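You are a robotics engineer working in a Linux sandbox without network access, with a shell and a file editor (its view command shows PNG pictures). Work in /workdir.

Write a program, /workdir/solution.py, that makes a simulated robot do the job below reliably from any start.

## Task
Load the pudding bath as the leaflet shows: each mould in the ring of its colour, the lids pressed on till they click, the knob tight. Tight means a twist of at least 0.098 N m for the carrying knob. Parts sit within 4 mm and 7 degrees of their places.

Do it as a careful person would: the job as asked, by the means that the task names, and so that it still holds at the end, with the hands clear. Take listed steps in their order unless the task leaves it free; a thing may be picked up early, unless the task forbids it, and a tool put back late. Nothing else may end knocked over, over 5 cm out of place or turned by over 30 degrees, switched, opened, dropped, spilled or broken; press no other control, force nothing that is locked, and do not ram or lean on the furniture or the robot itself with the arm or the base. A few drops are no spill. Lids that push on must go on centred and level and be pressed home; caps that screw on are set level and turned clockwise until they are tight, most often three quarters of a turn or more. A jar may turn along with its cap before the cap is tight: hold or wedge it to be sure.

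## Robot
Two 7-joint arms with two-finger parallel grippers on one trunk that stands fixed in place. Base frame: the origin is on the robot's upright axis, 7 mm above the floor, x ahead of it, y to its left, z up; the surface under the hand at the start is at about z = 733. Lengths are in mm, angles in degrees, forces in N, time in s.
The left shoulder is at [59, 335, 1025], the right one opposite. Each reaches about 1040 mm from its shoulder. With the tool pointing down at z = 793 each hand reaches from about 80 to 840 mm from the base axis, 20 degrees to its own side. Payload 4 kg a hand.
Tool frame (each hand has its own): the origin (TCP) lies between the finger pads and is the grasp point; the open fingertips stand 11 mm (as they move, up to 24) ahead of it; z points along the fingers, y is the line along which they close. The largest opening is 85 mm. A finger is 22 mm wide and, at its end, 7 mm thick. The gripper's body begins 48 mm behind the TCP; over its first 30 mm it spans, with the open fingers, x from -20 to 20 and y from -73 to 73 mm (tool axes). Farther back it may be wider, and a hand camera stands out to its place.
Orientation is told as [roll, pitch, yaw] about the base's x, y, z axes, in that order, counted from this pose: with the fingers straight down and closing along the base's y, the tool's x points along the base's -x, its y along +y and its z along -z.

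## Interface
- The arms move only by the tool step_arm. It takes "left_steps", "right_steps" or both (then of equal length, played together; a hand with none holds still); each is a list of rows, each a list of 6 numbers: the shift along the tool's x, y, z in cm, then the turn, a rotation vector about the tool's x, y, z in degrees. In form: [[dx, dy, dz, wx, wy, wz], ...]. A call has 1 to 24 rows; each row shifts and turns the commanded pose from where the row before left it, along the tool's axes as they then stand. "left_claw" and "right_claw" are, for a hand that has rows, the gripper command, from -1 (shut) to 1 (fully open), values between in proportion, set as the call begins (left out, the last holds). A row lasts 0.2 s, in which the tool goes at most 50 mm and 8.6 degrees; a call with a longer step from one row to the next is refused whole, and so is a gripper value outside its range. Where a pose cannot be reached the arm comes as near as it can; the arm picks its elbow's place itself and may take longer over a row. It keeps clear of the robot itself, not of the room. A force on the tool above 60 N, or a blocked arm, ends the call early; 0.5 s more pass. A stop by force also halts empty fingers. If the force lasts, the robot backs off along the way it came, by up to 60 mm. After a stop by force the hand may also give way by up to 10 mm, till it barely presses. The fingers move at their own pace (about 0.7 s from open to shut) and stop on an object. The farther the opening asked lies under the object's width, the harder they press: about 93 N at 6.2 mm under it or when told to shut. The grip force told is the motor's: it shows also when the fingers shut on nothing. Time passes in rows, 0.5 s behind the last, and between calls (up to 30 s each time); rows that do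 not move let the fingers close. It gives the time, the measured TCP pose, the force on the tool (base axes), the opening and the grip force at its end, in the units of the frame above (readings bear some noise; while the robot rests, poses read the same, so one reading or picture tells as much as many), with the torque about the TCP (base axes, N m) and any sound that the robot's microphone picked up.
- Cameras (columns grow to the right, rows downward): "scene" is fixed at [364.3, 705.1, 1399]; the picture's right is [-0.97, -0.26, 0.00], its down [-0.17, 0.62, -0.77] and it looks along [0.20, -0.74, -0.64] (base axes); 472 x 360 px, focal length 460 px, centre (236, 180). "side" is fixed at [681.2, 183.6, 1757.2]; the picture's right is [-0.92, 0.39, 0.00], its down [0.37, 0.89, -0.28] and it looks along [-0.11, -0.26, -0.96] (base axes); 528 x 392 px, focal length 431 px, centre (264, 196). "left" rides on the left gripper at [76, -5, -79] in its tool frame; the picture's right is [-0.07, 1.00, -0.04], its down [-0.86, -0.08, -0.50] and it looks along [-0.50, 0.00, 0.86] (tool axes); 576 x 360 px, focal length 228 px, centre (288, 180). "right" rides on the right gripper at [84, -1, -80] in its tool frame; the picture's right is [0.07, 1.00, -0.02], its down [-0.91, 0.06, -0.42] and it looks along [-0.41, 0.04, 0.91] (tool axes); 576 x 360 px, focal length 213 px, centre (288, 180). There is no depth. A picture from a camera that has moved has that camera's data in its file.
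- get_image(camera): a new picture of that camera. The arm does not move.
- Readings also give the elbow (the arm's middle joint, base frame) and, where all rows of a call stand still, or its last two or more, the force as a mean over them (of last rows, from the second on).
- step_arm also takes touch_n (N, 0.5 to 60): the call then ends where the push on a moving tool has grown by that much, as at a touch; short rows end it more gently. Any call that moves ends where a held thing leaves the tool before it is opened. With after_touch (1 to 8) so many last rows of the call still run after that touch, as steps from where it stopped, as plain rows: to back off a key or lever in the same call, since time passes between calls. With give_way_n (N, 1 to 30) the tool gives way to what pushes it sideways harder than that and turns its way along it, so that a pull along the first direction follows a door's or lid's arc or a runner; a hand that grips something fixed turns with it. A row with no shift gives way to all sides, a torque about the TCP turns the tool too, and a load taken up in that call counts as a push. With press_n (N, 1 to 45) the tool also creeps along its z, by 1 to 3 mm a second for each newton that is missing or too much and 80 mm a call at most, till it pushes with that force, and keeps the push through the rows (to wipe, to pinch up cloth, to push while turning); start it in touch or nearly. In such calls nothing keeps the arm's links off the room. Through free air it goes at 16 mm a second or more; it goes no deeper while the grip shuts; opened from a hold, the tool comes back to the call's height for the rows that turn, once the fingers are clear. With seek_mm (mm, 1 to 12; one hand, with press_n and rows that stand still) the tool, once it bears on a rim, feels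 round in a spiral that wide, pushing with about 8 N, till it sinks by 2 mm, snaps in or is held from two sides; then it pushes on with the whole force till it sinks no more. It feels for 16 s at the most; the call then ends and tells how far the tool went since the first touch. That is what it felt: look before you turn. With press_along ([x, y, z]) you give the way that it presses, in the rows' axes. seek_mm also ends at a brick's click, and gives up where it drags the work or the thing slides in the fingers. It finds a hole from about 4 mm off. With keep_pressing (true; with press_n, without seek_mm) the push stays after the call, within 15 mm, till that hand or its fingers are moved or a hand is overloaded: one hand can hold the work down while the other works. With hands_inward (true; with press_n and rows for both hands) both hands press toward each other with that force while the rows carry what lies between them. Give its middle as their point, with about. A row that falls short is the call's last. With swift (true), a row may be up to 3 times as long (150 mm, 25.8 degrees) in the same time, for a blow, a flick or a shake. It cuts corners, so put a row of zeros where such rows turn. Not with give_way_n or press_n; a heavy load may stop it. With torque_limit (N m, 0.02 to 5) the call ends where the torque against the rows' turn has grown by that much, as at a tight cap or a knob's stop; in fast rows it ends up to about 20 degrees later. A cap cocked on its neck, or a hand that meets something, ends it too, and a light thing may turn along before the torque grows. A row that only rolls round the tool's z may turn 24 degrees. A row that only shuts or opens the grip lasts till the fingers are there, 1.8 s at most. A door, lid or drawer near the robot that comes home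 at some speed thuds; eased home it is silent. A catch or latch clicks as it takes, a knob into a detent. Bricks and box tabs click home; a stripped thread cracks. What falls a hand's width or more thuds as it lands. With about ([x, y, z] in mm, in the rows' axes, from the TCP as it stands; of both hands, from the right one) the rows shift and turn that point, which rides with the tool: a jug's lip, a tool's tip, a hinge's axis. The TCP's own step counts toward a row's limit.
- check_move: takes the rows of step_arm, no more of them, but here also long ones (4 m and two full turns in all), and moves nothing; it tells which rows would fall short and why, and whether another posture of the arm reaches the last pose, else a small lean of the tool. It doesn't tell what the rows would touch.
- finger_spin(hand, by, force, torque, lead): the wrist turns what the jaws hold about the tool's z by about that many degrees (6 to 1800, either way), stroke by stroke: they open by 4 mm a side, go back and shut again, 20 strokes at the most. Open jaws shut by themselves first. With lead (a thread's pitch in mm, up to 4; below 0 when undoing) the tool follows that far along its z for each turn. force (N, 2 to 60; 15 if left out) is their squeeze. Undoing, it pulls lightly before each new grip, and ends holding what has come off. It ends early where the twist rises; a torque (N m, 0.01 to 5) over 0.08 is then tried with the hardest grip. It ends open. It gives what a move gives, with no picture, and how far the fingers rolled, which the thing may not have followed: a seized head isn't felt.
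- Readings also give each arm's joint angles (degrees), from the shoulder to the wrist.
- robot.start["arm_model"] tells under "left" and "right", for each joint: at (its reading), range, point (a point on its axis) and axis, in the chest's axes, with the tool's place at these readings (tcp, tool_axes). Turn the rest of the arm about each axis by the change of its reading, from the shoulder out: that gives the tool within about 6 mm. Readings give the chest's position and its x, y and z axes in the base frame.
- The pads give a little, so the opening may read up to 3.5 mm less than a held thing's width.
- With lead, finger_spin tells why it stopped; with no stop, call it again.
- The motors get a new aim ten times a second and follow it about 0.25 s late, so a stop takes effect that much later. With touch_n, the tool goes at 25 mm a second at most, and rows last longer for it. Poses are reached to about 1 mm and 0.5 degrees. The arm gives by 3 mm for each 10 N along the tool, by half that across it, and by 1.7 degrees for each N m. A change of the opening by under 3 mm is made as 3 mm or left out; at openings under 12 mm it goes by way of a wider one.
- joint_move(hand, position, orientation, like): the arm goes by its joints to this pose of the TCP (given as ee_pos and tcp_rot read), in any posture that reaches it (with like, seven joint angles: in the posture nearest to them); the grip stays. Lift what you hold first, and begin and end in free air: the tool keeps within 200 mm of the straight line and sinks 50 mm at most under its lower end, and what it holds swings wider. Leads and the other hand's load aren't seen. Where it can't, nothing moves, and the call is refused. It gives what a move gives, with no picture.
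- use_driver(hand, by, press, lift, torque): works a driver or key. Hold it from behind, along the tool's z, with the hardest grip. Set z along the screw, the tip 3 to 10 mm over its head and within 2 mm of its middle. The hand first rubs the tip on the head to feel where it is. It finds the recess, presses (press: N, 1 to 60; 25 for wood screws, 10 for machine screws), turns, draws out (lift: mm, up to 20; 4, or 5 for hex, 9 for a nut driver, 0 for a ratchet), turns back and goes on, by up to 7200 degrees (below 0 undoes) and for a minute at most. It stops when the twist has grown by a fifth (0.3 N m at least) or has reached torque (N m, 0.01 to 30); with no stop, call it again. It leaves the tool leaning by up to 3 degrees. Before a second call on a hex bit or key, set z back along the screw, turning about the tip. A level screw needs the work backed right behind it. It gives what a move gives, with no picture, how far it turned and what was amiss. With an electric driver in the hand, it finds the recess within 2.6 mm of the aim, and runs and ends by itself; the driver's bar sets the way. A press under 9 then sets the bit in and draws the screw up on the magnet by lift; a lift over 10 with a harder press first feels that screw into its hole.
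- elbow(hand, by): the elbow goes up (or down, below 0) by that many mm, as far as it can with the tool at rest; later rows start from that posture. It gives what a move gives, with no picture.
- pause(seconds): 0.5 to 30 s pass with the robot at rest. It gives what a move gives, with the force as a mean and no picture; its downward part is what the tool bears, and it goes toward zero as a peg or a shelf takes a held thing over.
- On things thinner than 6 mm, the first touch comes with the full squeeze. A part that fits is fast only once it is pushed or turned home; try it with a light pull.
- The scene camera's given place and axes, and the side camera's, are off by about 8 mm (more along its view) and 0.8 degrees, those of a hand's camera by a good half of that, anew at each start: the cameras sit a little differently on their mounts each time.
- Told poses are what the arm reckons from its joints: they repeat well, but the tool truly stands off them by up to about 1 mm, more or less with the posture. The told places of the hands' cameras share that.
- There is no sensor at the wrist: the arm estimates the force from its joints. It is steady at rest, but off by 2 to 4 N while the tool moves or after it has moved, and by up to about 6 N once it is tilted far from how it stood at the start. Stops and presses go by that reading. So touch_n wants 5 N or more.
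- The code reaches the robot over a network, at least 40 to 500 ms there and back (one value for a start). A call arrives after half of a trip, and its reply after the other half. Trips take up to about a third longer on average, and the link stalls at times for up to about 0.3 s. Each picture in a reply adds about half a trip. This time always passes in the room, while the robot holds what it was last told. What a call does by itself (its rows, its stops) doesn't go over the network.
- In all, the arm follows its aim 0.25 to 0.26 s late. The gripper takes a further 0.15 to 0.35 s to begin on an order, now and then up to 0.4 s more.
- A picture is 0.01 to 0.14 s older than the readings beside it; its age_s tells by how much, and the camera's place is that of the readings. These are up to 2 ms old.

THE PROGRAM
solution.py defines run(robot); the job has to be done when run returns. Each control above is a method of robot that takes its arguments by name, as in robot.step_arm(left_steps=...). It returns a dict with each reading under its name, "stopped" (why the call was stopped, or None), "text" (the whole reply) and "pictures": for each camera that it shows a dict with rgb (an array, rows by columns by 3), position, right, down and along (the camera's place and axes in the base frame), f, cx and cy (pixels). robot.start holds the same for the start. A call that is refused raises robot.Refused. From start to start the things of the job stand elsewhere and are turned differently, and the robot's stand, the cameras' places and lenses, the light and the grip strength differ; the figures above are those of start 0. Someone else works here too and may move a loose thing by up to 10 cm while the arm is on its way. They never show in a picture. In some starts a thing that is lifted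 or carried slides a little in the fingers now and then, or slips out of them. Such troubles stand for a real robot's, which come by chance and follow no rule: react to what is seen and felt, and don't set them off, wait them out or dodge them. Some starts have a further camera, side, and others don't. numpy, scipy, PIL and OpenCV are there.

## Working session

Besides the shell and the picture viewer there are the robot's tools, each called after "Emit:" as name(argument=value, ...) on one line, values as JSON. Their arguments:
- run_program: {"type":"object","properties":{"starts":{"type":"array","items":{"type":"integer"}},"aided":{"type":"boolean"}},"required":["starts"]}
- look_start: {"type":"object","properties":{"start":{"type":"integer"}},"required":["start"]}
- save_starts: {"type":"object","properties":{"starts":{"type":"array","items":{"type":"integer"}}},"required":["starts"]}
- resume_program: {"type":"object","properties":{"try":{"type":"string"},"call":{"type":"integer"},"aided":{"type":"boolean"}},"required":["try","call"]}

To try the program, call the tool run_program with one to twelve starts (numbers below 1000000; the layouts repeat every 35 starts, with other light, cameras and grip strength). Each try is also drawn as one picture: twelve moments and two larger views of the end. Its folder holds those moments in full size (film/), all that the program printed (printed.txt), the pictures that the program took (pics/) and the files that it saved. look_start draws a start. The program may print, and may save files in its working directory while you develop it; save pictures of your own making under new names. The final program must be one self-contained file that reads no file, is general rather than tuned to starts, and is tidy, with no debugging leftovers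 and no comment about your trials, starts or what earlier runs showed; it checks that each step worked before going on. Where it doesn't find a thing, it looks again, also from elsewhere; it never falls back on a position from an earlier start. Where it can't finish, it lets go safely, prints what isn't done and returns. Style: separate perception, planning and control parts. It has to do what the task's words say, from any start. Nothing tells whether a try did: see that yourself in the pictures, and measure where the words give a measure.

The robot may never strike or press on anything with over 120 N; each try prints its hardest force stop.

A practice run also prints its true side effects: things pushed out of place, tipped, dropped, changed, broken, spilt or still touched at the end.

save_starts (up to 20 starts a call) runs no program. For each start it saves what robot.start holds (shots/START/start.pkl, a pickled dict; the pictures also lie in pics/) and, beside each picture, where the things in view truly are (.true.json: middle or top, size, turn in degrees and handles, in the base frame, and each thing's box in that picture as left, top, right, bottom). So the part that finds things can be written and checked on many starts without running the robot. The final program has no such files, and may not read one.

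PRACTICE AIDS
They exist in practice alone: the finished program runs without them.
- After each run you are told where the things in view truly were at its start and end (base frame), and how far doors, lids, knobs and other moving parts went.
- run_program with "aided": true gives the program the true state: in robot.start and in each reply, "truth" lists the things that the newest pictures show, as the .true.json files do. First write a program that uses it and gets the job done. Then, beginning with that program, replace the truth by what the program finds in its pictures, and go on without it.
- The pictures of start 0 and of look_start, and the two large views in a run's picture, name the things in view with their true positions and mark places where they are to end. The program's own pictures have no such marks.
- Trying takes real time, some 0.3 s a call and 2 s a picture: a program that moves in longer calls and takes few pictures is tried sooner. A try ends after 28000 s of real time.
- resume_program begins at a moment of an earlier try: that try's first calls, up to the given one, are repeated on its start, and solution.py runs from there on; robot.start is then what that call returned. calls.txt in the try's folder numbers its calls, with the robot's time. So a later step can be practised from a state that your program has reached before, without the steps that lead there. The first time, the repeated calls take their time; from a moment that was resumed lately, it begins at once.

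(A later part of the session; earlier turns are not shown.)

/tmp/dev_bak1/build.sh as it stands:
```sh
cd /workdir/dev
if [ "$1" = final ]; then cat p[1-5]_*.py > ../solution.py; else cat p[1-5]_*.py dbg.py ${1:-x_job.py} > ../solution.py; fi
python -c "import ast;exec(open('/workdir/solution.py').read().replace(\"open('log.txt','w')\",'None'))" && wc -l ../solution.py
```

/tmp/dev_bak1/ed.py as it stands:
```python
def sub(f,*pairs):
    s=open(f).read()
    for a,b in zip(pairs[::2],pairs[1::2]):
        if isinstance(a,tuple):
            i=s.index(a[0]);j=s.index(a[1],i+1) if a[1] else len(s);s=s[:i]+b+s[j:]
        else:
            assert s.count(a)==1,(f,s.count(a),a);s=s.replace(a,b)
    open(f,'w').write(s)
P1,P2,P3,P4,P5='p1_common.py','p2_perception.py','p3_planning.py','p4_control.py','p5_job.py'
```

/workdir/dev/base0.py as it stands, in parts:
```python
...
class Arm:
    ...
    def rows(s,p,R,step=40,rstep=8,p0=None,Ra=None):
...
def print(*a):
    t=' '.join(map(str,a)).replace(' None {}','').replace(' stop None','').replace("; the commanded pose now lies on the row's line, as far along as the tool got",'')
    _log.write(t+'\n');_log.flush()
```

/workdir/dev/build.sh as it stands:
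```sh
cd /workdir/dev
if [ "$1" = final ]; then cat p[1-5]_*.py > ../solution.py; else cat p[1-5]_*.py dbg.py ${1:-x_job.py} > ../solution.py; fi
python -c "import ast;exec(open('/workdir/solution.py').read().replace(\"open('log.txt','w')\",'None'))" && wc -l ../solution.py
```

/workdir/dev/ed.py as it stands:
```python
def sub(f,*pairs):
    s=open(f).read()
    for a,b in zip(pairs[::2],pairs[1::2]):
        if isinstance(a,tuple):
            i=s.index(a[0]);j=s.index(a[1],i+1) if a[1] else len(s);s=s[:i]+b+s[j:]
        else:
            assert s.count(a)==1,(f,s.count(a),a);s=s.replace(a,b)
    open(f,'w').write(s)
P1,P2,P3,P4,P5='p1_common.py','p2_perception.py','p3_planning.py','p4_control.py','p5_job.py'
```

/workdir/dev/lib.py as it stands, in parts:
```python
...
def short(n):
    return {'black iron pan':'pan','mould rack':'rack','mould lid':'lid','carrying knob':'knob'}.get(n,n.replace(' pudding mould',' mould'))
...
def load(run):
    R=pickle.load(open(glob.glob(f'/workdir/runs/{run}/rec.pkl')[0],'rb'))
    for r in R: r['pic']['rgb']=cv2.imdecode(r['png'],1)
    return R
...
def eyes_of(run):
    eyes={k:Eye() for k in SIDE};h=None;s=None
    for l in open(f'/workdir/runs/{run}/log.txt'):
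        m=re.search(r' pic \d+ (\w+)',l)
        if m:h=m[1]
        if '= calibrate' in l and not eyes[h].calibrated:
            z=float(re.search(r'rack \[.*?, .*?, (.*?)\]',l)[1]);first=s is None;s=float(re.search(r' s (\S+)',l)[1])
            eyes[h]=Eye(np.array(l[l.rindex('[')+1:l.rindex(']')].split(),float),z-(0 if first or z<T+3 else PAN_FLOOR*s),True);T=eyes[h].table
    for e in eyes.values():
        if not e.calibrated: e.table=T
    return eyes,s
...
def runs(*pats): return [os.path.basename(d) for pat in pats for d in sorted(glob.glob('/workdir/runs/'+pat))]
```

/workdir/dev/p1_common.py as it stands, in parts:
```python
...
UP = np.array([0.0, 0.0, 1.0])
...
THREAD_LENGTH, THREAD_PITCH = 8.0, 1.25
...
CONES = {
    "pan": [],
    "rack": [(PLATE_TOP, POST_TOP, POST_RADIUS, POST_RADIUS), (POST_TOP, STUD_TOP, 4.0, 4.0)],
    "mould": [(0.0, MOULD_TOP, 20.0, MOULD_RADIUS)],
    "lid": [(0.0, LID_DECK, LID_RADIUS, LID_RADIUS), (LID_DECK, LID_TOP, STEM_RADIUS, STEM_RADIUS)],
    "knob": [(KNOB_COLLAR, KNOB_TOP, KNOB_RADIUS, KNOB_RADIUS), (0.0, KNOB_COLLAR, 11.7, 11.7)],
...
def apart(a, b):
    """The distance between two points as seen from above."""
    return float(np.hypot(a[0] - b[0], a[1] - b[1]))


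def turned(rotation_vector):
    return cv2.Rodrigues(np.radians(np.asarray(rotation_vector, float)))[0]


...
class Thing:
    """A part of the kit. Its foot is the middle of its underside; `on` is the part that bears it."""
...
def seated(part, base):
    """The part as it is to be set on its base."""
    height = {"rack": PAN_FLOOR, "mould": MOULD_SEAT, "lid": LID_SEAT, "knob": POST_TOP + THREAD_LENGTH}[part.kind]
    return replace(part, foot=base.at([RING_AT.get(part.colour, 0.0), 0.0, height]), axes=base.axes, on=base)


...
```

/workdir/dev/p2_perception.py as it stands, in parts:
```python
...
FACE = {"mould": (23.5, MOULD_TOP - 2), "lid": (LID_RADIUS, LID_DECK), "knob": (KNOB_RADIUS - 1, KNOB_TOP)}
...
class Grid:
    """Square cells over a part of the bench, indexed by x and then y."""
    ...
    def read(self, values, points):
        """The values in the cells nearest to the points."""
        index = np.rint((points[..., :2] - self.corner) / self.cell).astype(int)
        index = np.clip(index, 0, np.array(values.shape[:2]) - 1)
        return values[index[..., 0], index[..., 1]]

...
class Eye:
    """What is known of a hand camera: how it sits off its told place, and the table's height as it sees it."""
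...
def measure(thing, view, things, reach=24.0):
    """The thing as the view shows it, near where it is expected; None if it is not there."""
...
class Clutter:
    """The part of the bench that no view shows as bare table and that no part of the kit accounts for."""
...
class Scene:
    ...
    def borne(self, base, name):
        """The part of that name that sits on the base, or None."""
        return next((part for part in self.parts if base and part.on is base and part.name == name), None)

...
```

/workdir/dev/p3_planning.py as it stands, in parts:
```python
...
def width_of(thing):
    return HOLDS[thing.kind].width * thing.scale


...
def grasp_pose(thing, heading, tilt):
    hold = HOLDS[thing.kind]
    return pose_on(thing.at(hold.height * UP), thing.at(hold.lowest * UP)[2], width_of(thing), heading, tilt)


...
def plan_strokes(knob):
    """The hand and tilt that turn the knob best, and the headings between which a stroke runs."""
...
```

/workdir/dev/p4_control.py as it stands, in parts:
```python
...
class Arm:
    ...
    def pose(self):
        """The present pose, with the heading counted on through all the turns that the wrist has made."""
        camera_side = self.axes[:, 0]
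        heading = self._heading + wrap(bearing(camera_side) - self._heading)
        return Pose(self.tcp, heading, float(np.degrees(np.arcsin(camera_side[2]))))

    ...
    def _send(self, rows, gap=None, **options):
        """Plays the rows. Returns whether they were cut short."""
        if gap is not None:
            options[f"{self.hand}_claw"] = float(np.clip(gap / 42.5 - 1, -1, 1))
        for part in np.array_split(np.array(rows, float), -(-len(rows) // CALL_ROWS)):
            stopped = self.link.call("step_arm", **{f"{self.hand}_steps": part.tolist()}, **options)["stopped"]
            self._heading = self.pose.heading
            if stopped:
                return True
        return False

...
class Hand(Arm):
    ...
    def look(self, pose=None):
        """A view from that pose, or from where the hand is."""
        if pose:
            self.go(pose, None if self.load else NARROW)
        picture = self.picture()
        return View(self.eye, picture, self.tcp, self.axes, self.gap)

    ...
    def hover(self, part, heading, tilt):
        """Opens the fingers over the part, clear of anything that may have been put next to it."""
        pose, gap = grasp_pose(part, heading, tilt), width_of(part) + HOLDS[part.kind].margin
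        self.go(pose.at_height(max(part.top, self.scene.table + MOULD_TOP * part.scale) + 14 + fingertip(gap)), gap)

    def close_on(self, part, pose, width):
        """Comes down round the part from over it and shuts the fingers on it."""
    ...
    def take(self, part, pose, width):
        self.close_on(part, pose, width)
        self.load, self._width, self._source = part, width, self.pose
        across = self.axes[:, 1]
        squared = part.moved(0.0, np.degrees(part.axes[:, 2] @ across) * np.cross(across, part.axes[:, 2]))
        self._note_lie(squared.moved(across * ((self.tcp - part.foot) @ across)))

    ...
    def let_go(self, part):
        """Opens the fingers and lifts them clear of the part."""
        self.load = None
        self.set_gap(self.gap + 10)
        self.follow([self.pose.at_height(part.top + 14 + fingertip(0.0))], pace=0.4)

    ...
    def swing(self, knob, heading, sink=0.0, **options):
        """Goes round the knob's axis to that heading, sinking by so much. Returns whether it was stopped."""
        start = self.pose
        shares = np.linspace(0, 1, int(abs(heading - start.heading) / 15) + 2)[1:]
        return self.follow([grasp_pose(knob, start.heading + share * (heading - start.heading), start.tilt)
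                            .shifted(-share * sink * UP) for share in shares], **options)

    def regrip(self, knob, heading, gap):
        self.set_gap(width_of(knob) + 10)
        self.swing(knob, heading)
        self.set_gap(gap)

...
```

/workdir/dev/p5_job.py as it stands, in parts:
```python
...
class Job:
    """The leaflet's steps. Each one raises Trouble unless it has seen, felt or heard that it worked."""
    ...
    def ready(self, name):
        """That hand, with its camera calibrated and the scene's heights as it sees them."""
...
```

```bash
cd /workdir/dev && sed -n '420,580p' ../runs/021_start54/log.txt | cut -c1-200
```

```text
   #292 t498 r x6 [633.8, -31.9, 829.1] h37.7 t-0.4 F [0.3, 0.4, 0.5] Mz 0.09 gap 16.70 35.70 {'touch_n': 6.0} ['heard: snap', 'stopped in row 4 (right hand): the force on the tool changed by as much 
  = set_down 1.9
   #293 t500 r x2 [633.2, -32.8, 829.5] h37.7 t-0.4 F [0.4, -0.1, 1.6] Mz 0.00 gap 26.50 0.00  
   #294 t501 r x4 [633.7, -32.2, 856.6] h37.7 t-0.3 F [-0.2, -1.7, -0.9] Mz -0.11 gap 26.50 0.10  
   #295 pic 86 right 
  = sits lid [633.3, -32.1, 791.1] yaw -92.6 lean 0.0 | err [0.3, -1.1, -2.9] tyaw 154 ttilt 0
   #296 t503 r x4 [633.3, -32.1, 856.0] h27.8 t-0.2 F [0.2, -1.7, 1.3] Mz -0.09 gap 0.00 29.50  
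   #297 t505 r x4 [633.1, -31.7, 849.8] h27.8 t-0.2 F [1.4, -2.0, 0.2] Mz 0.00 gap 0.00 28.80 {'touch_n': 6.0} 
   #298 t506 r x7 [633.6, -32.0, 844.7] h27.8 t-0.2 F [0.3, -2.8, 0.3] Mz 0.01 gap 0.00 28.80 {'touch_n': 6.0} ['stopped in row 6 (right hand): the force on the tool changed by as much as was asked; t
   #299 t508 r x6 [633.4, -32.5, 844.7] h27.8 t-0.2 F [0.1, -2.7, -0.2] Mz 0.03 gap 0.00 29.00 {'touch_n': 6.0} ['stopped in row 3 (right hand): the force on the tool changed by as much as was asked; 
   #300 t509 r x3 [633.7, -32.1, 844.7] h27.8 t0.0 F [-0.1, -2.9, 3.7] Mz 0.08 gap 0.00 26.00  
   #301 t510 r x3 [632.9, -32.3, 844.8] h27.9 t-0.2 F [0.1, -2.1, 0.0] Mz -0.06 gap 0.00 28.60  
   #302 t512 r x4 [633.4, -32.1, 862.0] h27.8 t-0.2 F [-0.8, -1.8, -1.6] Mz -0.15 gap 0.00 28.70  
>> close_mould:blue mould
>> close_mould:blue mould/approach:lid
   #303 t515 r x11 [809.4, -319.1, 820.4] h1.2 t10.0 F [0.5, 1.8, -1.0] Mz 0.01 gap 34.70 0.00  
   #304 pic 87 right 
  = refresh {'lid': 1.0}
  = approach Transfer(hand='right', tilt=10.0, pick_heading=np.float64(1.2964238845056695), place_heading=np.float64(22.22720970060229), cost=np.float64(4.9265793913748315)) lid [813.4, -317.6, 733.2]
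   #305 t517 r x5 [810.8, -316.6, 812.4] h1.3 t10.1 F [-0.6, 0.2, 1.0] Mz -0.06 gap 34.70 0.10 {'touch_n': 6.0} 
   #306 t520 r x13 [810.0, -317.7, 776.7] h1.3 t10.1 F [2.8, 0.1, 0.8] Mz 0.07 gap 34.70 0.00 {'touch_n': 6.0} 
   #307 t521 r x4 [810.8, -317.2, 770.3] h1.2 t9.9 F [2.7, 0.2, 0.3] Mz -0.07 gap 34.70 0.10 {'touch_n': 6.0} 
   #308 t523 r x2 [810.8, -317.2, 770.5] h1.2 t9.9 F [2.8, 0.0, 0.5] Mz -0.04 gap 17.30 35.80  
>> close_mould:blue mould/look_down_on
   #309 t527 r x17 [588.3, -119.2, 871.6] h22.4 t10.0 F [1.3, 0.3, 1.7] Mz -0.16 gap 17.30 35.40  
   #310 pic 88 right 
  = measure blue mould [630.4, -101.7, 745.9] yaw -92.6 lean 0.0 | err [-0.6, -0.7, -2.1] tyaw -11 ttilt 0
>> close_mould:blue mould/set_down:lid
   #311 t529 r x4 [628.3, -102.4, 854.1] h22.4 t10.0 F [1.6, 0.4, 0.5] Mz 0.02 gap 17.30 35.90  
   #312 pic 89 right 
  = measure_held lid [630.8, -101.4, 816.8] yaw 21.1 lean 0.1 | err [-0.2, -0.4, -1.2] tyaw 7 ttilt 0 SEEN  21.1 lean 0.1 | err [0.0, -0.4, -0.5] tyaw 7 ttilt 0
   #313 t530 r x2 [627.6, -102.8, 849.1] h21.9 t10.1 F [1.4, 0.1, 0.2] Mz 0.11 gap 17.30 36.10  
   #314 t532 r x4 [628.3, -102.6, 844.5] h21.9 t10.0 F [1.8, 0.4, 0.4] Mz 0.08 gap 17.30 35.90 {'touch_n': 6.0} 
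   #315 t533 r x4 [627.8, -102.9, 839.5] h21.8 t10.0 F [0.8, 1.5, 0.4] Mz -0.08 gap 17.30 35.40 {'touch_n': 6.0} 
   #316 t535 r x8 [627.3, -101.7, 831.6] h21.9 t10.0 F [0.5, -0.3, 0.4] Mz -0.17 gap 17.30 35.70 {'touch_n': 6.0} ['stopped in row 5 (right hand): the force on the tool changed by as much as was asked
   #317 t536 r x6 [628.3, -102.9, 831.4] h21.9 t10.0 F [-0.3, -0.4, 1.2] Mz -0.08 gap 17.30 35.90 {'touch_n': 6.0} ['stopped in row 4 (right hand): the force on the tool changed by as much as was aske
  = set_down 3.0
   #318 t538 r x2 [628.1, -102.9, 831.1] h21.9 t10.0 F [-0.6, -0.5, 0.1] Mz -0.08 gap 27.20 0.00  
   #319 t540 r x4 [627.3, -102.4, 856.0] h21.9 t10.0 F [-0.7, 1.4, 0.9] Mz -0.03 gap 27.20 0.00  
   #320 pic 90 right 
  = sits lid [630.4, -101.7, 791.1] yaw -92.6 lean 0.0 | err [-0.6, -0.7, -3.9] tyaw 7 ttilt 0
   #321 t541 r x4 [630.8, -101.6, 855.8] h22.3 t0.0 F [1.4, 0.7, 1.7] Mz 0.00 gap 0.00 25.50  
   #322 t543 r x4 [629.9, -102.3, 850.5] h22.2 t0.0 F [1.0, 0.1, 1.8] Mz -0.06 gap 0.00 25.40 {'touch_n': 6.0} 
   #323 t545 r x7 [631.2, -101.4, 846.0] h22.2 t0.0 F [0.0, 0.1, 1.0] Mz 0.11 gap 0.00 26.00 {'touch_n': 6.0} ['heard: snap', 'stopped in row 5 (right hand): the force on the tool changed by as much a
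   #324 t546 r x6 [630.3, -101.5, 846.0] h22.2 t0.0 F [0.4, 0.6, 0.4] Mz 0.10 gap 0.00 25.80 {'touch_n': 6.0} ['stopped in row 3 (right hand): the force on the tool changed by as much as was asked; th
   #325 t547 r x3 [631.1, -101.2, 845.8] h22.2 t0.2 F [-0.1, 0.4, 4.4] Mz 0.10 gap 0.00 26.00  
   #326 t548 r x3 [630.6, -101.5, 845.8] h22.2 t0.0 F [0.6, 0.8, 0.1] Mz 0.05 gap 0.00 26.30  
   #327 t550 r x3 [630.6, -101.7, 861.6] h22.2 t0.1 F [0.8, -0.7, -1.6] Mz -0.05 gap 0.00 25.80  
>> set_knob
>> set_knob/approach:knob
   #328 t552 r x7 [484.4, -77.9, 820.7] h31.1 t-0.2 F [1.9, -0.6, -0.3] Mz 0.06 gap 49.10 0.10  
   #329 pic 91 right 
  = refresh {'knob': 0.4}
  = approach Transfer(hand='right', tilt=0.0, pick_heading=np.float64(31.126792163617207), place_heading=np.float64(31.724705783684943), cost=np.float64(2.9430355419711285)) knob [485.0, -78.1, 733.2]
   #330 t554 r x5 [485.7, -78.3, 812.6] h31.1 t-0.2 F [1.8, -0.3, -1.0] Mz 0.09 gap 49.10 0.00 {'touch_n': 6.0} 
   #331 t558 r x15 [485.1, -77.7, 771.1] h31.1 t-0.2 F [0.5, 0.4, 2.1] Mz 0.08 gap 49.10 0.10 {'touch_n': 6.0} 
   #332 t559 r x4 [485.3, -78.1, 764.8] h31.1 t-0.2 F [-0.5, 0.4, 0.4] Mz 0.13 gap 49.10 0.00 {'touch_n': 6.0} 
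   #333 t561 r x2 [485.3, -78.1, 765.0] h31.1 t-0.2 F [-0.5, 0.4, 0.4] Mz 0.14 gap 33.10 20.90  
>> set_knob/look_down_on
   #334 t564 r x11 [593.2, -5.1, 885.6] h31.6 t0.0 F [-0.2, -0.4, -1.4] Mz 0.00 gap 33.10 20.90  
   #335 pic 92 right 
  = measure rack [636.6, 20.9, 738.6] yaw -92.7 lean 0.0 | err [0.6, -0.1, -1.4] tyaw -93 ttilt 0
>> set_knob/set_down:knob
   #336 t566 r x5 [637.1, 21.9, 891.5] h32.1 t-0.2 F [-0.8, 0.5, 1.0] Mz -0.11 gap 33.10 21.40  
   #337 pic 93 right 
  = measure_held knob [636.9, 21.8, 859.7] yaw 1.0 lean 0.1 | err [-0.1, -0.2, 0.7] tyaw 163 ttilt 0 SEEN  1.0 lean 0.1 | err [-1.5, -0.7, -1.3] tyaw 163 ttilt 0
   #338 t568 r x2 [637.9, 20.5, 887.4] h31.6 t-0.2 F [-0.4, -0.8, 1.6] Mz 0.05 gap 33.10 21.00  
   #339 t569 r x4 [638.5, 21.8, 883.0] h31.6 t-0.2 F [0.2, -1.5, 2.3] Mz 0.04 gap 33.10 21.00 {'touch_n': 6.0} 
   #340 t571 r x4 [637.6, 21.8, 878.2] h31.6 t-0.2 F [1.1, -1.2, 0.3] Mz 0.05 gap 33.10 21.00 {'touch_n': 6.0} 
   #341 t573 r x7 [639.5, 21.6, 867.8] h31.6 t-0.1 F [0.4, -0.5, -0.3] Mz -0.13 gap 33.10 20.90 {'touch_n': 6.0} ['stopped in row 7 (right hand): the force on the tool changed by as much as was asked;
   #342 t574 r x4 [639.5, 21.6, 867.8] h31.6 t-0.1 F [0.0, -0.4, 0.1] Mz -0.11 gap 33.10 20.70 {'touch_n': 6.0} ['stopped in row 4 (right hand): the force on the tool changed by as much as was asked; 
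  = set_down -2.3
   #343 t576 r x2 [639.4, 21.6, 867.7] h31.5 t-0.1 F [0.0, -0.5, -0.4] Mz -0.09 gap 43.20 0.10  
   #344 t578 r x5 [638.9, 21.9, 903.4] h31.6 t-0.1 F [0.1, 0.9, 0.2] Mz -0.04 gap 43.20 0.20  
   #345 pic 94 right 
  = measure knob [639.4, 21.4, 836.3] yaw -92.7 lean 0.0 | err [0.4, -0.6, -0.7] tyaw 162 ttilt 0
  = sits knob [636.6, 20.9, 836.3] yaw -92.7 lean 0.0 | err [-2.4, -1.1, -0.7] tyaw 162 ttilt 0
>> tighten_knob
   #346 t581 r x14 [399.8, -400.4, 982.9] h-0.2 t0.1 F [0.5, -0.9, 0.2] Mz -0.05 gap 14.40 0.10  
   #347 t585 l x13 [636.2, 21.2, 901.1] h-28.6 t0.0 F [-2.4, 2.2, 1.4] Mz 0.10 gap 48.80 0.20  
   #348 pic 95 left 
  = measure knob [639.4, 22.0, 837.1] yaw -92.7 lean 0.0 | err [0.4, 0.0, 0.1] tyaw 162 ttilt 0
   #349 t587 l x5 [639.7, 21.9, 893.3] h-28.6 t0.0 F [-2.4, 1.4, 2.2] Mz 0.05 gap 48.80 0.00 {'touch_n': 6.0} 
   #350 t589 l x8 [639.1, 22.4, 874.1] h-28.6 t0.0 F [-1.3, 1.0, 1.6] Mz 0.21 gap 48.80 0.10 {'touch_n': 6.0} 
   #351 t590 l x4 [639.7, 21.3, 868.6] h-28.6 t0.0 F [-0.7, 0.8, 1.9] Mz 0.02 gap 48.80 0.10 {'touch_n': 6.0} 
   #352 t592 l x2 [639.8, 21.4, 868.9] h-28.6 t-0.2 F [-0.6, 0.3, 1.8] Mz -0.01 gap 32.80 20.80  
   #353 t594 l x2 [639.8, 21.5, 869.0] h-28.6 t0.2 F [-0.6, 0.3, 1.9] Mz 0.10 gap 43.20 0.20  
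   #354 t598 l x19 [633.8, 24.8, 868.6] h101.4 t0.4 F [-0.8, 1.0, 1.0] Mz 0.03 gap 43.20 0.00  
   #355 t600 l x2 [634.0, 25.0, 869.0] h101.4 t0.4 F [-0.4, 2.2, 3.3] Mz -0.01 gap 33.10 20.40  
   #356 t604 l x18 [633.6, 23.5, 868.5] h-36.6 t0.1 F [-2.7, -0.4, 4.5] Mz 0.01 gap 33.10 21.60 {'torque_limit': 0.4} 
   #357 t608 l x17 [633.8, 24.1, 868.3] h-158.8 t0.3 F [-2.7, 0.8, 2.5] Mz 0.01 gap 33.10 20.70 {'torque_limit': 0.4} 
   #358 t610 l x2 [633.8, 24.1, 868.4] h-158.7 t0.3 F [-2.5, 0.9, 2.2] Mz 0.03 gap 43.60 0.10  
   #359 t614 l x18 [634.2, 23.8, 866.6] h-20.5 t0.3 F [1.1, 2.2, 1.0] Mz 0.12 gap 43.60 0.00  
   #360 t618 l x17 [634.2, 24.4, 867.3] h101.4 t0.4 F [-0.8, -0.1, 0.2] Mz 0.05 gap 43.60 0.00  
   #361 t620 l x2 [634.4, 24.4, 867.4] h101.4 t0.4 F [-1.0, 0.1, 0.1] Mz 0.04 gap 33.10 16.90  
   #362 t624 l x18 [634.0, 24.2, 866.9] h-36.5 t0.3 F [-1.8, 2.2, 0.5] Mz -0.03 gap 33.10 17.00 {'torque_limit': 0.4} 
   #363 t629 l x17 [634.5, 24.0, 866.3] h-158.7 t0.2 F [-1.0, 0.4, 0.3] Mz 0.08 gap 33.10 17.30 {'torque_limit': 0.4} 
   #364 t631 l x2 [634.3, 24.3, 867.4] h-158.7 t0.2 F [-1.0, 0.4, 1.9] Mz 0.10 gap 43.20 0.10  
   #365 t636 l x18 [633.9, 24.3, 866.9] h-20.6 t0.0 F [-0.9, -0.3, 0.3] Mz 0.10 gap 43.20 0.10  
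   #366 t640 l x17 [634.3, 24.3, 866.5] h101.4 t0.3 F [-0.2, 0.9, 0.9] Mz -0.03 gap 43.20 0.10  
   #367 t642 l x2 [634.4, 24.4, 866.5] h101.4 t0.3 F [-0.4, 0.8, 0.9] Mz -0.02 gap 33.10 17.00  
   #368 t646 l x18 [634.2, 24.5, 866.0] h-36.2 t0.2 F [0.6, -0.6, -1.6] Mz 0.08 gap 33.10 17.40 {'torque_limit': 0.4} 
   #369 t651 l x17 [634.5, 24.9, 865.6] h-158.7 t0.2 F [-0.6, 0.9, -0.4] Mz 0.11 gap 33.10 17.20 {'torque_limit': 0.4} 
   #370 t653 l x2 [634.2, 24.7, 866.6] h-158.6 t0.2 F [-1.0, 1.8, 2.8] Mz -0.03 gap 43.60 0.00  
   #371 t657 l x18 [634.0, 24.1, 866.4] h-20.7 t0.2 F [-0.3, 1.4, 0.1] Mz 0.08 gap 43.60 0.10  
   #372 t661 l x17 [633.8, 23.9, 865.6] h101.4 t0.3 F [-0.8, 0.9, 1.9] Mz 0.04 gap 43.60 0.00  
   #373 t663 l x2 [633.9, 24.0, 865.7] h101.4 t0.3 F [-1.0, 1.0, 1.9] Mz 0.07 gap 33.10 21.20  
   #374 t667 l x18 [634.5, 24.9, 865.3] h-36.3 t0.3 F [-0.2, 0.6, 1.4] Mz 0.03 gap 33.10 20.90 {'torque_limit': 0.4} 
   #375 t672 l x17 [633.7, 25.1, 864.9] h-158.5 t0.3 F [-0.8, -0.6, -1.3] Mz -0.06 gap 33.10 20.70 {'torque_limit': 0.4} 
   #376 t674 l x2 [634.6, 25.0, 865.7] h-158.5 t0.4 F [-1.4, 0.8, 1.4] Mz 0.06 gap 43.60 0.00  
   #377 t678 l x18 [634.2, 23.9, 865.4] h-20.7 t0.6 F [-1.6, 1.1, 1.1] Mz 0.01 gap 43.60 0.00  
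   #378 t683 l x17 [634.4, 23.8, 865.2] h101.4 t0.2 F [-0.7, 0.3, 1.3] Mz 0.09 gap 43.60 0.00  
   #379 t684 l x2 [634.4, 23.8, 865.1] h101.4 t0.2 F [-0.8, 0.3, 1.4] Mz 0.08 gap 33.10 17.20  
   #380 t689 l x18 [634.0, 25.1, 864.4] h-36.3 t0.2 F [-0.7, -0.9, 1.0] Mz 0.04 gap 33.10 17.60 {'torque_limit': 0.4} 
   #381 t693 l x17 [633.7, 25.1, 864.0] h-158.4 t0.1 F [-1.6, 0.0, 0.1] Mz -0.01 gap 33.10 16.60 {'torque_limit': 0.4} 
   #382 t696 l x2 [633.9, 24.9, 864.9] h-158.4 t0.1 F [-1.1, -1.1, 1.3] Mz 0.12 gap 43.20 0.10  
   #383 t700 l x18 [634.6, 24.5, 864.4] h-20.9 t-0.2 F [-0.6, -0.1, 0.3] Mz 0.01 gap 43.20 0.00  
   #384 t704 l x17 [634.5, 24.1, 863.7] h101.2 t0.1 F [-1.7, 0.7, 0.5] Mz 0.02 gap 43.20 0.10  
   #385 t706 l x2 [634.4, 24.1, 863.7] h101.2 t0.1 F [-1.4, 0.6, 0.5] Mz 0.00 gap 33.10 21.10  
   #386 t711 l x18 [634.4, 25.0, 863.3] h-36.5 t0.1 F [-1.3, 0.7, -0.9] Mz 0.05 gap 33.10 20.70 {'torque_limit': 0.4} 
   #387 t715 l x17 [634.4, 25.2, 862.9] h-158.4 t0.1 F [-1.4, 0.7, -3.9] Mz 0.01 gap 33.10 20.40 {'torque_limit': 0.4} 
   #388 t718 l x2 [634.4, 25.2, 861.5] h-158.4 t0.1 F [-1.6, 1.1, 0.9] Mz 0.08 gap 43.60 0.10  
   #389 t722 l x18 [634.2, 24.4, 864.9] h-20.6 t-0.0 F [-1.0, 1.5, 0.9] Mz 0.16 gap 43.60 0.10  
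   #390 t726 l x17 [633.5, 24.0, 866.1] h101.0 t0.0 F [-0.7, 0.9, 1.0] Mz 0.03 gap 43.60 0.10  
   #391 t728 l x2 [634.4, 24.5, 866.4] h101.0 t0.0 F [-0.4, 0.8, 0.7] Mz 0.07 gap 33.10 16.80  
   #392 t732 l x18 [634.4, 24.5, 865.9] h-36.4 t0.0 F [-1.6, 0.8, 4.1] Mz 0.09 gap 33.10 20.80 {'torque_limit': 0.4} 
   #393 t736 l x17 [635.0, 23.8, 865.4] h-158.1 t-0.1 F [0.2, 2.1, 4.3] Mz 0.03 gap 33.10 20.70 {'torque_limit': 0.4} 
   #394 t737 l x2 [633.4, 24.2, 862.5] h-158.1 t-0.1 F [-0.7, 0.8, 1.1] Mz -0.08 gap 42.80 0.00  
   #395 t742 l x18 [635.1, 24.2, 862.8] h-20.6 t-0.1 F [-1.2, 1.0, 0.5] Mz 0.02 gap 42.80 0.00  
   #396 t746 l x17 [634.9, 24.3, 862.3] h101.4 t-0.1 F [-0.5, 0.6, -0.9] Mz 0.09 gap 42.80 0.10  
   #397 t747 l x2 [634.8, 24.2, 862.4] h101.4 t-0.1 F [-0.3, 0.7, -0.7] Mz 0.05 gap 33.10 17.30  
   #398 t751 l x18 [634.1, 24.3, 861.9] h-36.3 t0.1 F [-0.9, 2.3, -0.1] Mz 0.07 gap 33.10 16.40 {'torque_limit': 0.4} 
   #399 t755 l x17 [634.3, 24.6, 861.4] h-142.9 t-0.2 F [-1.7, 0.9, -0.2] Mz -0.06 gap 33.10 17.00 {'torque_limit': 0.4} ['stopped in row 15 (left hand): the torque grew by the amount asked; the comma
   #400 t757 l x2 [634.6, 24.8, 861.4] h-142.4 t-0.2 F [-1.5, 1.3, -0.2] Mz 0.08 gap 43.20 0.00  
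   #401 t761 l x17 [634.4, 24.6, 861.4] h-28.5 t-0.1 F [-0.4, 1.6, 1.5] Mz 0.05 gap 43.20 0.10  
   #402 t763 l x2 [634.5, 24.7, 861.6] h-28.5 t-0.1 F [0.0, 1.8, 1.6] Mz 0.07 gap 33.10 36.30  
   #403 t764 l x3 [634.5, 24.7, 861.6] h-29.4 t-0.1 F [-0.3, 1.6, 1.4] Mz 0.14 gap 33.10 35.70  
   #404 t765 l x3 [634.5, 24.7, 861.6] h-30.1 t-0.1 F [-0.2, 1.8, 1.3] Mz 0.15 gap 33.10 36.20  
   #405 t766 l x3 [634.5, 24.7, 861.6] h-31.4 t-0.1 F [-0.1, 2.3, 1.3] Mz 0.24 gap 33.10 34.90  
   #406 t768 l x3 [634.5, 24.7, 861.6] h-32.1 t-0.1 F [0.0, 2.1, 1.4] Mz 0.17 gap 33.10 35.40  
   #407 t769 l x3 [634.4, 24.8, 861.6] h-33.1 t-0.1 F [0.4, 1.7, 1.0] Mz 0.42 gap 33.10 36.40  
   #408 t770 l x3 [634.5, 24.8, 861.6] h-33.9 t-0.1 F [0.5, 1.8, 0.6] Mz 0.34 gap 33.70 35.70  
   #409 t772 l x3 [634.6, 24.7, 861.8] h-34.8 t-0.1 F [0.0, 1.7, 1.1] Mz 0.43 gap 33.70 36.00  
   #410 t773 l x3 [634.6, 24.7, 861.8] h-35.8 t-0.1 F [0.2, 1.7, 1.1] Mz 0.42 gap 33.70 36.00  
   #411 t774 l x3 [634.7, 24.9, 861.8] h-36.9 t-0.1 F [0.0, 1.3, 1.1] Mz 0.53 gap 33.70 35.50  
   #412 t775 l x2 [634.7, 24.9, 861.8] h-37.4 t-0.1 F [0.1, 1.2, 1.4] Mz 0.16 gap 44.50 0.10  
   #413 t777 l x5 [634.7, 24.2, 896.5] h-37.4 t-0.1 F [-1.2, 1.0, -0.7] Mz -0.09 gap 44.50 0.00  
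   #414 pic 96 left 
>> square_rack
   #415 t780 l x8 [597.4, 26.8, 909.0] h-2.0 t25.8 F [-0.3, 0.6, 1.0] Mz -0.09 gap 14.40 0.10  
   #416 pic 97 left 
  = measure !! NONE pan [634.2, 24.5, 734.0] yaw -92.0 lean 0.0 | err [-0.8, 0.5, -0.0] tyaw -107 ttilt 0
!! TROUBLE square_rack the pan is not where it should be
>> survey
   #417 t786 l x7 [432.4, 119.2, 991.3] h-0.2 t9.7 F [0.4, -0.2, -0.4] Mz 0.07 gap 14.40 0.20  
   #418 pic 98 left 
   #419 t788 l x5 [432.6, -0.5, 991.4] h-0.1 t9.9 F [-1.6, 1.2, 0.4] Mz 0.04 gap 14.40 0.00  
   #420 pic 99 left 
   #421 t790 l x7 [624.5, 61.3, 977.2] h0.4 t28.1 F [-1.7, 0.1, 0.0] Mz 0.17 gap 14.40 0.00  
   #422 pic 100 left 
   #423 t792 l x4 [624.0, 120.7, 975.8] h0.0 t28.2 F [-0.2, 0.6, -0.5] Mz 0.07 gap 14.40 0.10  
```

View /workdir/runs/021_start54/film.png

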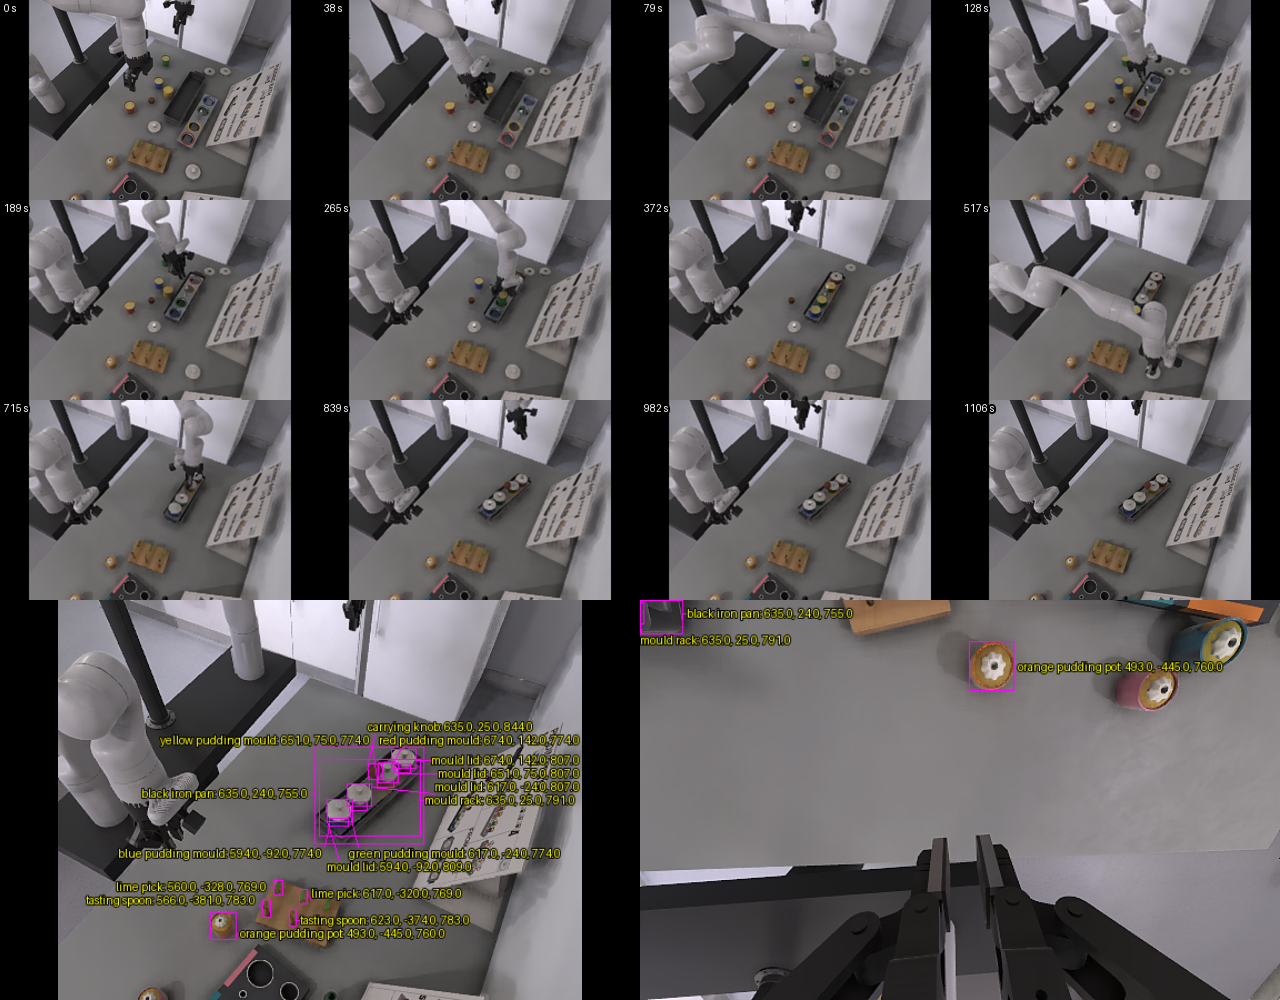

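```bash
cd /workdir/dev && cat > t22.py <<'E'
from lib import *
for run in runs(*sys.argv[1:]):
    L=open(f'/workdir/runs/{run}/log.txt').read()
    if '>> tighten_knob' not in L: continue
    L=L[L.index('>> tighten_knob'):].split('>> square_rack')[0].split('\n')
    st=[i for i,l in enumerate(L) if 'torque grew' in l]
    free=[float(re.search(r'Mz (\S+)',l)[1]) for l in L if 'torque_limit' in l and 'grew' not in l]
    tl=re.search(r' t(\S+) F',L[st[-1]])[1] if st else ''
    print(run,'tilt',tl,'stops',len(st),'free %.2f sd %.2f'%(np.mean(free),np.std(free)),'|',' '.join(re.search(r'Mz (\S+)',l)[1] for l in L[st[-1] if st else -16:] if 'Mz' in l))
E
python t22.py '017*' '018*' '020*' '021*'
```

```text
017_start0 tilt 1.8 stops 1 free -0.01 sd 0.06 | -0.12 -0.06 -0.01 -0.01 0.12 0.10 0.10 0.10 0.13 0.33 0.00 -0.13 -0.06 -0.05
017_start1 tilt -0.1 stops 1 free -0.00 sd 0.09 | -0.06 -0.08 -0.02 -0.05 0.00 0.09 0.08 0.10 0.34 0.07 -0.11 -0.05 -0.04
017_start3 tilt 10.6 stops 1 free 0.01 sd 0.06 | 0.11 0.07 0.04 0.18 0.26 0.43 0.26 0.55 0.19 0.21 0.22 0.01
017_start6 tilt 0.0 stops 1 free 0.01 sd 0.05 | -0.18 -0.08 -0.02 -0.01 0.12 0.17 0.11 0.07 0.03 0.20 0.24 0.27 0.34 -0.08 0.00 -0.06 -0.05
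017_start7 tilt 0.1 stops 1 free 0.08 sd 0.09 | 0.19 0.20 0.04 0.05 0.00 -0.05 0.16 0.16 0.09 0.11 0.15 0.10 0.09 0.17 0.17 0.20 0.27 0.32 0.32 0.23 0.19 0.08 0.17 0.13 0.14 0.11 0.24 0.12
018_start0 tilt 0.9 stops 1 free 0.00 sd 0.04 | -0.07 -0.01 -0.05 -0.03 0.10 0.08 0.10 0.08 0.20 0.68 -0.01 -0.12
018_start2 tilt -0.8 stops 1 free 0.10 sd 0.09 | 0.03 0.17 0.04 0.00 0.15 0.20 0.10 0.22 0.52 0.21 0.07
018_start5 tilt 0.2 stops 1 free -0.09 sd 0.06 | -0.06 -0.01 0.04 0.06 0.01 -0.06 -0.06 0.04 0.03 0.24 0.62 -0.03 -0.18
020_start14 tilt 6.0 stops 1 free 0.06 sd 0.07 | 0.07 0.07 -0.12 -0.18 0.13 0.17 0.29 0.09 0.04
021_start43 tilt 0.3 stops 1 free -0.04 sd 0.06 | -0.08 -0.04 0.04 0.05 0.14 0.50 -0.06 -0.01
021_start44 tilt -1.0 stops 1 free -0.01 sd 0.10 | -0.07 -0.08 -0.04 -0.04 -0.03 0.13 0.39 -0.10 -0.17
021_start45 tilt -0.8 stops 1 free -0.06 sd 0.09 | -0.16 -0.14 -0.04 0.08 0.02 -0.04 -0.07 -0.16 0.18 0.70 0.05 -0.06
021_start46 tilt -0.6 stops 1 free -0.04 sd 0.05 | -0.05 -0.07 -0.12 -0.11 -0.02 -0.04 0.11 0.14 0.17 0.65 -0.06 0.02
021_start47 tilt 0.3 stops 1 free -0.11 sd 0.06 | -0.06 0.03 -0.13 -0.14 0.03 0.03 -0.03 0.01 0.03 0.41 -0.10 -0.04
021_start48 tilt 0.6 stops 1 free -0.10 sd 0.07 | -0.31 -0.25 -0.22 -0.23 -0.08 -0.09 -0.02 0.06 0.05 0.35 -0.11 -0.17
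021_start49 tilt 6.9 stops 1 free 0.00 sd 0.05 | -0.01 -0.02 -0.02 -0.02 0.04 0.09 0.08 0.15 0.37 0.92 0.01 -0.02
021_start50 tilt 3.8 stops 1 free 0.04 sd 0.06 | -0.02 0.07 0.02 0.03 0.12 0.12 0.11 0.10 0.13 0.19 0.65 -0.04 -0.05
021_start51 tilt -1.1 stops 1 free -0.01 sd 0.04 | -0.07 0.00 -0.04 -0.11 0.05 0.05 0.02 0.01 0.06 0.17 0.26 0.40 0.00 -0.05
021_start52 tilt -0.1 stops 1 free 0.03 sd 0.05 | -0.05 0.04 0.02 0.07 0.19 0.12 0.22 0.47 0.46 0.49 0.02 0.04
021_start53 tilt -0.3 stops 1 free -0.01 sd 0.06 | 0.16 0.05 0.03 0.02 0.19 0.15 0.19 0.37 0.62 -0.04 0.09
021_start54 tilt -0.2 stops 1 free 0.03 sd 0.05 | -0.06 0.08 0.05 0.07 0.14 0.15 0.24 0.17 0.42 0.34 0.43 0.42 0.53 0.16 -0.09
```

```bash
cd /workdir/dev && ls x_*.py; grep -h "torque grew" ../runs/021_start54/log.txt | cut -c100-400; grep -n "399" ../runs/021_start54/calls.txt | cut -c1-400; for r in 44 45 49 52 54; do grep -A2 ">> tighten_knob" ../runs/021_start$r/log.txt | cut -c1-70 | tail -2; done; grep -B12 "views of the rack" ../runs/021_start48/log.txt | cut -c1-120; cat show.py
```

```text
x_drop.py
x_drop2.py
x_drop2_tail.py
x_e.py
x_job.py
x_survey.py
{'torque_limit': 0.4} ['stopped in row 15 (left hand): the torque grew by the amount asked; the commanded pose is now the measured one']
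399:399 755.1 s step_arm
   #298 t454 r x5 [623.7, -47.8, 897.8] h27.0 t0.1 F [-2.1, -0.3, -2.4
   #299 pic 70 right 
   #295 t556 r x2 [646.3, -66.8, 895.2] h24.6 t-0.1 F [1.0, -0.2, 0.1]
   #296 pic 71 right 
   #493 t795 r x16 [398.6, -399.1, 995.4] h0.1 t0.4 F [0.4, -0.9, 1.0]
   #494 t799 l x14 [724.9, 63.8, 909.8] h-22.2 t10.2 F [0.7, 0.1, -0.2
   #346 t523 r x15 [399.1, -399.8, 988.1] h-0.3 t0.4 F [0.9, 1.3, 0.3]
   #347 t526 l x13 [627.2, 41.9, 893.6] h-27.1 t0.0 F [-1.0, 0.3, -1.2
   #346 t581 r x14 [399.8, -400.4, 982.9] h-0.2 t0.1 F [0.5, -0.9, 0.2
   #347 t585 l x13 [636.2, 21.2, 901.1] h-28.6 t0.0 F [-2.4, 2.2, 1.4]
   #39 t55 r x11 [673.7, 0.7, 900.8] h-38.2 t14.1 F [0.4, 2.0, 0.2] Mz -0.14 gap 14.00 0.20  
   #40 pic 17 right 
   #41 t58 r x11 [697.4, -184.6, 957.6] h26.2 t27.8 F [0.9, 2.4, 1.4] Mz -0.11 gap 14.00 0.00  
   #42 pic 18 right 
   #43 t61 r x8 [666.9, -30.9, 858.4] h26.4 t28.1 F [0.2, 2.1, 1.7] Mz -0.06 gap 14.00 0.00  
   #44 pic 19 right 
   #45 t63 r x8 [563.2, 83.5, 959.1] h26.5 t28.1 F [-0.3, 1.3, 0.4] Mz -0.13 gap 14.00 0.00  
   #46 pic 20 right 
   #47 t66 r x11 [697.1, -46.0, 899.2] h91.6 t14.0 F [1.9, -0.8, 0.6] Mz 0.16 gap 14.00 0.10  
   #48 pic 21 right 
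   #49 t69 r x11 [683.5, -31.3, 901.6] h156.4 t0.0 F [0.1, 1.0, 0.6] Mz 0.02 gap 14.00 0.10  
   #50 pic 22 right 
!! TROUBLE calibrate the views of the rack do not agree
from lib import *
# show.py scale cols run:idx,idx run:...
k=float(sys.argv[1]);ims=[]
for a in sys.argv[3:]:
    run,idx=a.split(':');R=load(run)
    for i in (eval(f'list(range({idx.replace("-",",")}))') if '-' in idx[1:] else map(int,idx.split(','))):
        im=cv2.resize(R[i]['pic']['rgb'],None,fx=k,fy=k,interpolation=cv2.INTER_AREA if k<1 else cv2.INTER_CUBIC);cv2.putText(im,f"{run} {i} {R[i]['tag'][-30:]}",(3,12),0,.4,(255,255,0));ims.append(im)
save(ims,int(sys.argv[2]),'/workdir/dev/a.png')
```

```bash
cd /workdir/dev && cat > mkres.py <<'E'
# mkres.py tail.py run:call ...  -> x_res.py (scene rebuilt from the truth at that call)
from lib import *
S={}
for a in sys.argv[2:]:
    run,n=a.split(':');n=int(n);R=[r for r in pickle.load(open(f'/workdir/runs/{run}/rec.pkl','rb')) if r['n']<=n+3]
    eyes,s=eyes_of(run);t=float(re.search(rf'^{n} (\S+) s',open(f'/workdir/runs/{run}/calls.txt').read(),re.M)[1])
    th=[]
    for r in R[::-1]:
        for x in r['truth']:
            k=short(x['name'])
            if k.split()[-1] in CONES and sum(y[0]==k for y in th)<(4 if k=='lid' else 1) and not any(y[0]==k and apart(y[1],x['centre'])<20 for y in th): th.append((k,[*x['centre'][:2],x['foot_top_z'][0]],x['yaw']))
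    S[round(t)]=({h:(e.offset.tolist(),e.table) for h,e in eyes.items()},s,th)
open('x_res.py','w').write(open('x_job.py').read()+f'''
_S={S!r}
_init=Job.__init__
def _i(job,robot):
    _init(job,robot);sc=job.scene;eyes,s,th=_S[min(_S,key=lambda t:abs(t-robot.start['t']))]
    for h,(o,T) in eyes.items(): job.hands[h].eye=Eye(np.array(o),T,True)
    sc.table=T;job.surveys=1
    things=[Thing(k.split()[-1],np.array(f,float),s,turned(y*UP),k.split()[0] if ' ' in k else '') for k,f,y in th]
    sc.pan,sc.rack=(next(t for t in things if t.kind==k) for k in ('pan','rack'));sc.parts=[t for t in things if t.kind in FACE]
    dz=T-sc.pan.foot[2]
    for t in sorted(things,key=lambda t:t.foot[2]):
        t.foot[2]+=dz
        if t.foot[2]>T+3:
            t.on=sc.pan if t.kind=='rack' else min((m for m in things if m.kind=='mould'),key=lambda m:apart(m.foot,t.foot)) if t.kind=='lid' else sc.rack
            t.foot[2]=seated(t,t.on).foot[2]
            if t.kind=='lid': job.finished.add(t)
    sc.clutter=Clutter.__new__(Clutter);sc.clutter.grid=Grid(cell=4.);sc.clutter.distance=np.full(sc.clutter.grid.points.shape[:2],100.)
Job.__init__=_i
'''+open(sys.argv[1]).read())
E
python - <<'E'
from ed import *
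sub(P4,'''        """Plays the rows. Returns whether they were cut short."""
        if gap is not None:
            options[f"{self.hand}_claw"] = float(np.clip(gap / 42.5 - 1, -1, 1))
''','''        """Plays the rows. Returns whether they were cut short. A torque limit holds over all the calls that they take."""
        if gap is not None:
            options[f"{self.hand}_claw"] = float(np.clip(gap / 42.5 - 1, -1, 1))
        most_twist = self.twist + options.get("torque_limit", np.inf)
''','''            if stopped:
                return True''','''            if stopped or self.twist > most_twist:
                return True''')
E
cat > x_tq.py <<'E'
def _tk(self):
    scene=self.scene;knob=scene.borne(scene.rack,'knob');name,tilt,first,last=plan_strokes(knob)
    hand,width=self.ready(name),width_of(knob);middle=(first+last)/2
    hand.hover(knob,middle,tilt);self.measure(knob,hand.look());hand.close_on(knob,grasp_pose(knob,middle,tilt),width)
    knob.foot=np.append(scene.pan.foot[:2],knob.foot[2])
    for pace,lim in ((1,.25),(1,.2),(.15,.25),(.15,.2),(.15,.15)):
        hand.regrip(knob,first,width-3);st=[]
        while hand.pose.heading>last+3 and len(st)<15:
            h=hand.pose.heading
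            if hand.swing(knob,last,THREAD_PITCH*(h-last)/360,pace=pace,torque_limit=lim): st.append(f"{h-hand.pose.heading:.0f}{'s' if hand.link.readings['stopped'] else 'b'}")
            knob.foot[2]-=THREAD_PITCH*(h-hand.pose.heading)/360
        print(tilt,round(first-last),pace,lim,*st)
    hand.let_go(knob);self.finished|={knob,scene.rack}
Job.tighten_knob=_tk
E
python mkres.py x_tq.py 021_start44:297 021_start45:294 021_start49:492 021_start52:345 021_start54:345 && sh build.sh x_res.py
```

```text
1925 ../solution.py
```

Emit:
resume_program(try="021_start44", call=297, aided=true)

```text
start 44: the program ran to its end; ended at 753 s after 107 calls; force stops 0; side effects: none; picture: runs/022_start44/film.png
truly, at the start (base frame, mm): black iron pan middle [622.0, -50.0, 751.0], turned -83.0 degrees; mould rack middle [732.0, 10.0, 781.0], turned 92.0 degrees; red pudding mould middle [445.0, -17.0, 756.0], turned 155.0 degrees; yellow pudding mould middle [347.0, -297.0, 756.0], turned 169.0 degrees; green pudding mould middle [447.0, 204.0, 756.0], turned -5.0 degrees; blue pudding mould middle [346.0, -6.0, 756.0], turned 84.0 degrees; mould lid middle [446.0, 98.0, 744.0], turned -144.0 degrees; mould lid middle [587.0, 226.0, 744.0], turned -56.0 degrees; mould lid middle [499.0, -195.0, 744.0], turned 178.0 degrees; mould lid middle [561.0, -315.0, 744.0], turned 176.0 degrees; carrying knob middle [855.0, -357.0, 744.0], turned 85.0 degrees; lime pick middle [558.0, -401.0, 763.0], turned -87.0 degrees; lime pick middle [613.0, -399.0, 763.0], turned -87.0 degrees; tasting spoon middle [561.0, -456.0, 776.0], turned -87.0 degrees; tasting spoon middle [615.0, -453.0, 776.0], turned -87.0 degrees; lime pick middle [665.0, -398.0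, 763.0], turned -87.0 degrees
truly, at the end (base frame, mm): black iron pan middle [622.0, -50.0, 751.0], turned -83.0 degrees; mould rack middle [621.0, -50.0, 787.0], turned -85.0 degrees; red pudding mould middle [611.0, 72.0, 770.0], turned 171.0 degrees; yellow pudding mould middle [617.0, 3.0, 770.0], turned -148.0 degrees; green pudding mould middle [627.0, -101.0, 770.0], turned -9.0 degrees; blue pudding mould middle [634.0, -173.0, 770.0], turned 89.0 degrees; mould lid middle [617.0, 3.0, 803.0], turned -144.0 degrees; mould lid middle [611.0, 72.0, 803.0], turned -71.0 degrees; mould lid middle [627.0, -101.0, 803.0], turned -149.0 degrees; mould lid middle [634.0, -173.0, 803.0], turned -173.0 degrees; carrying knob middle [621.0, -50.0, 844.0], turned -131.0 degrees; lime pick middle [558.0, -401.0, 763.0], turned -87.0 degrees; tasting spoon middle [561.0, -456.0, 776.0], turned -87.0 degrees; lime pick middle [613.0, -399.0, 763.0], turned -87.0 degrees; tasting spoon middle [615.0, -453.0, 776.0], turned -87.0 degrees; spoon caddy middle [614.0, -425.0, 739.0], turned -87.0 degrees
0.0 260 1 0.25
0.0 260 1 0.2 17s 142s
0.0 260 0.15 0.25
0.0 260 0.15 0.2
0.0 260 0.15 0.15 7s 43s 27s 104s 51s 28b
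The pudding bath is loaded.
calls 107 pics 18 cpu 9
```

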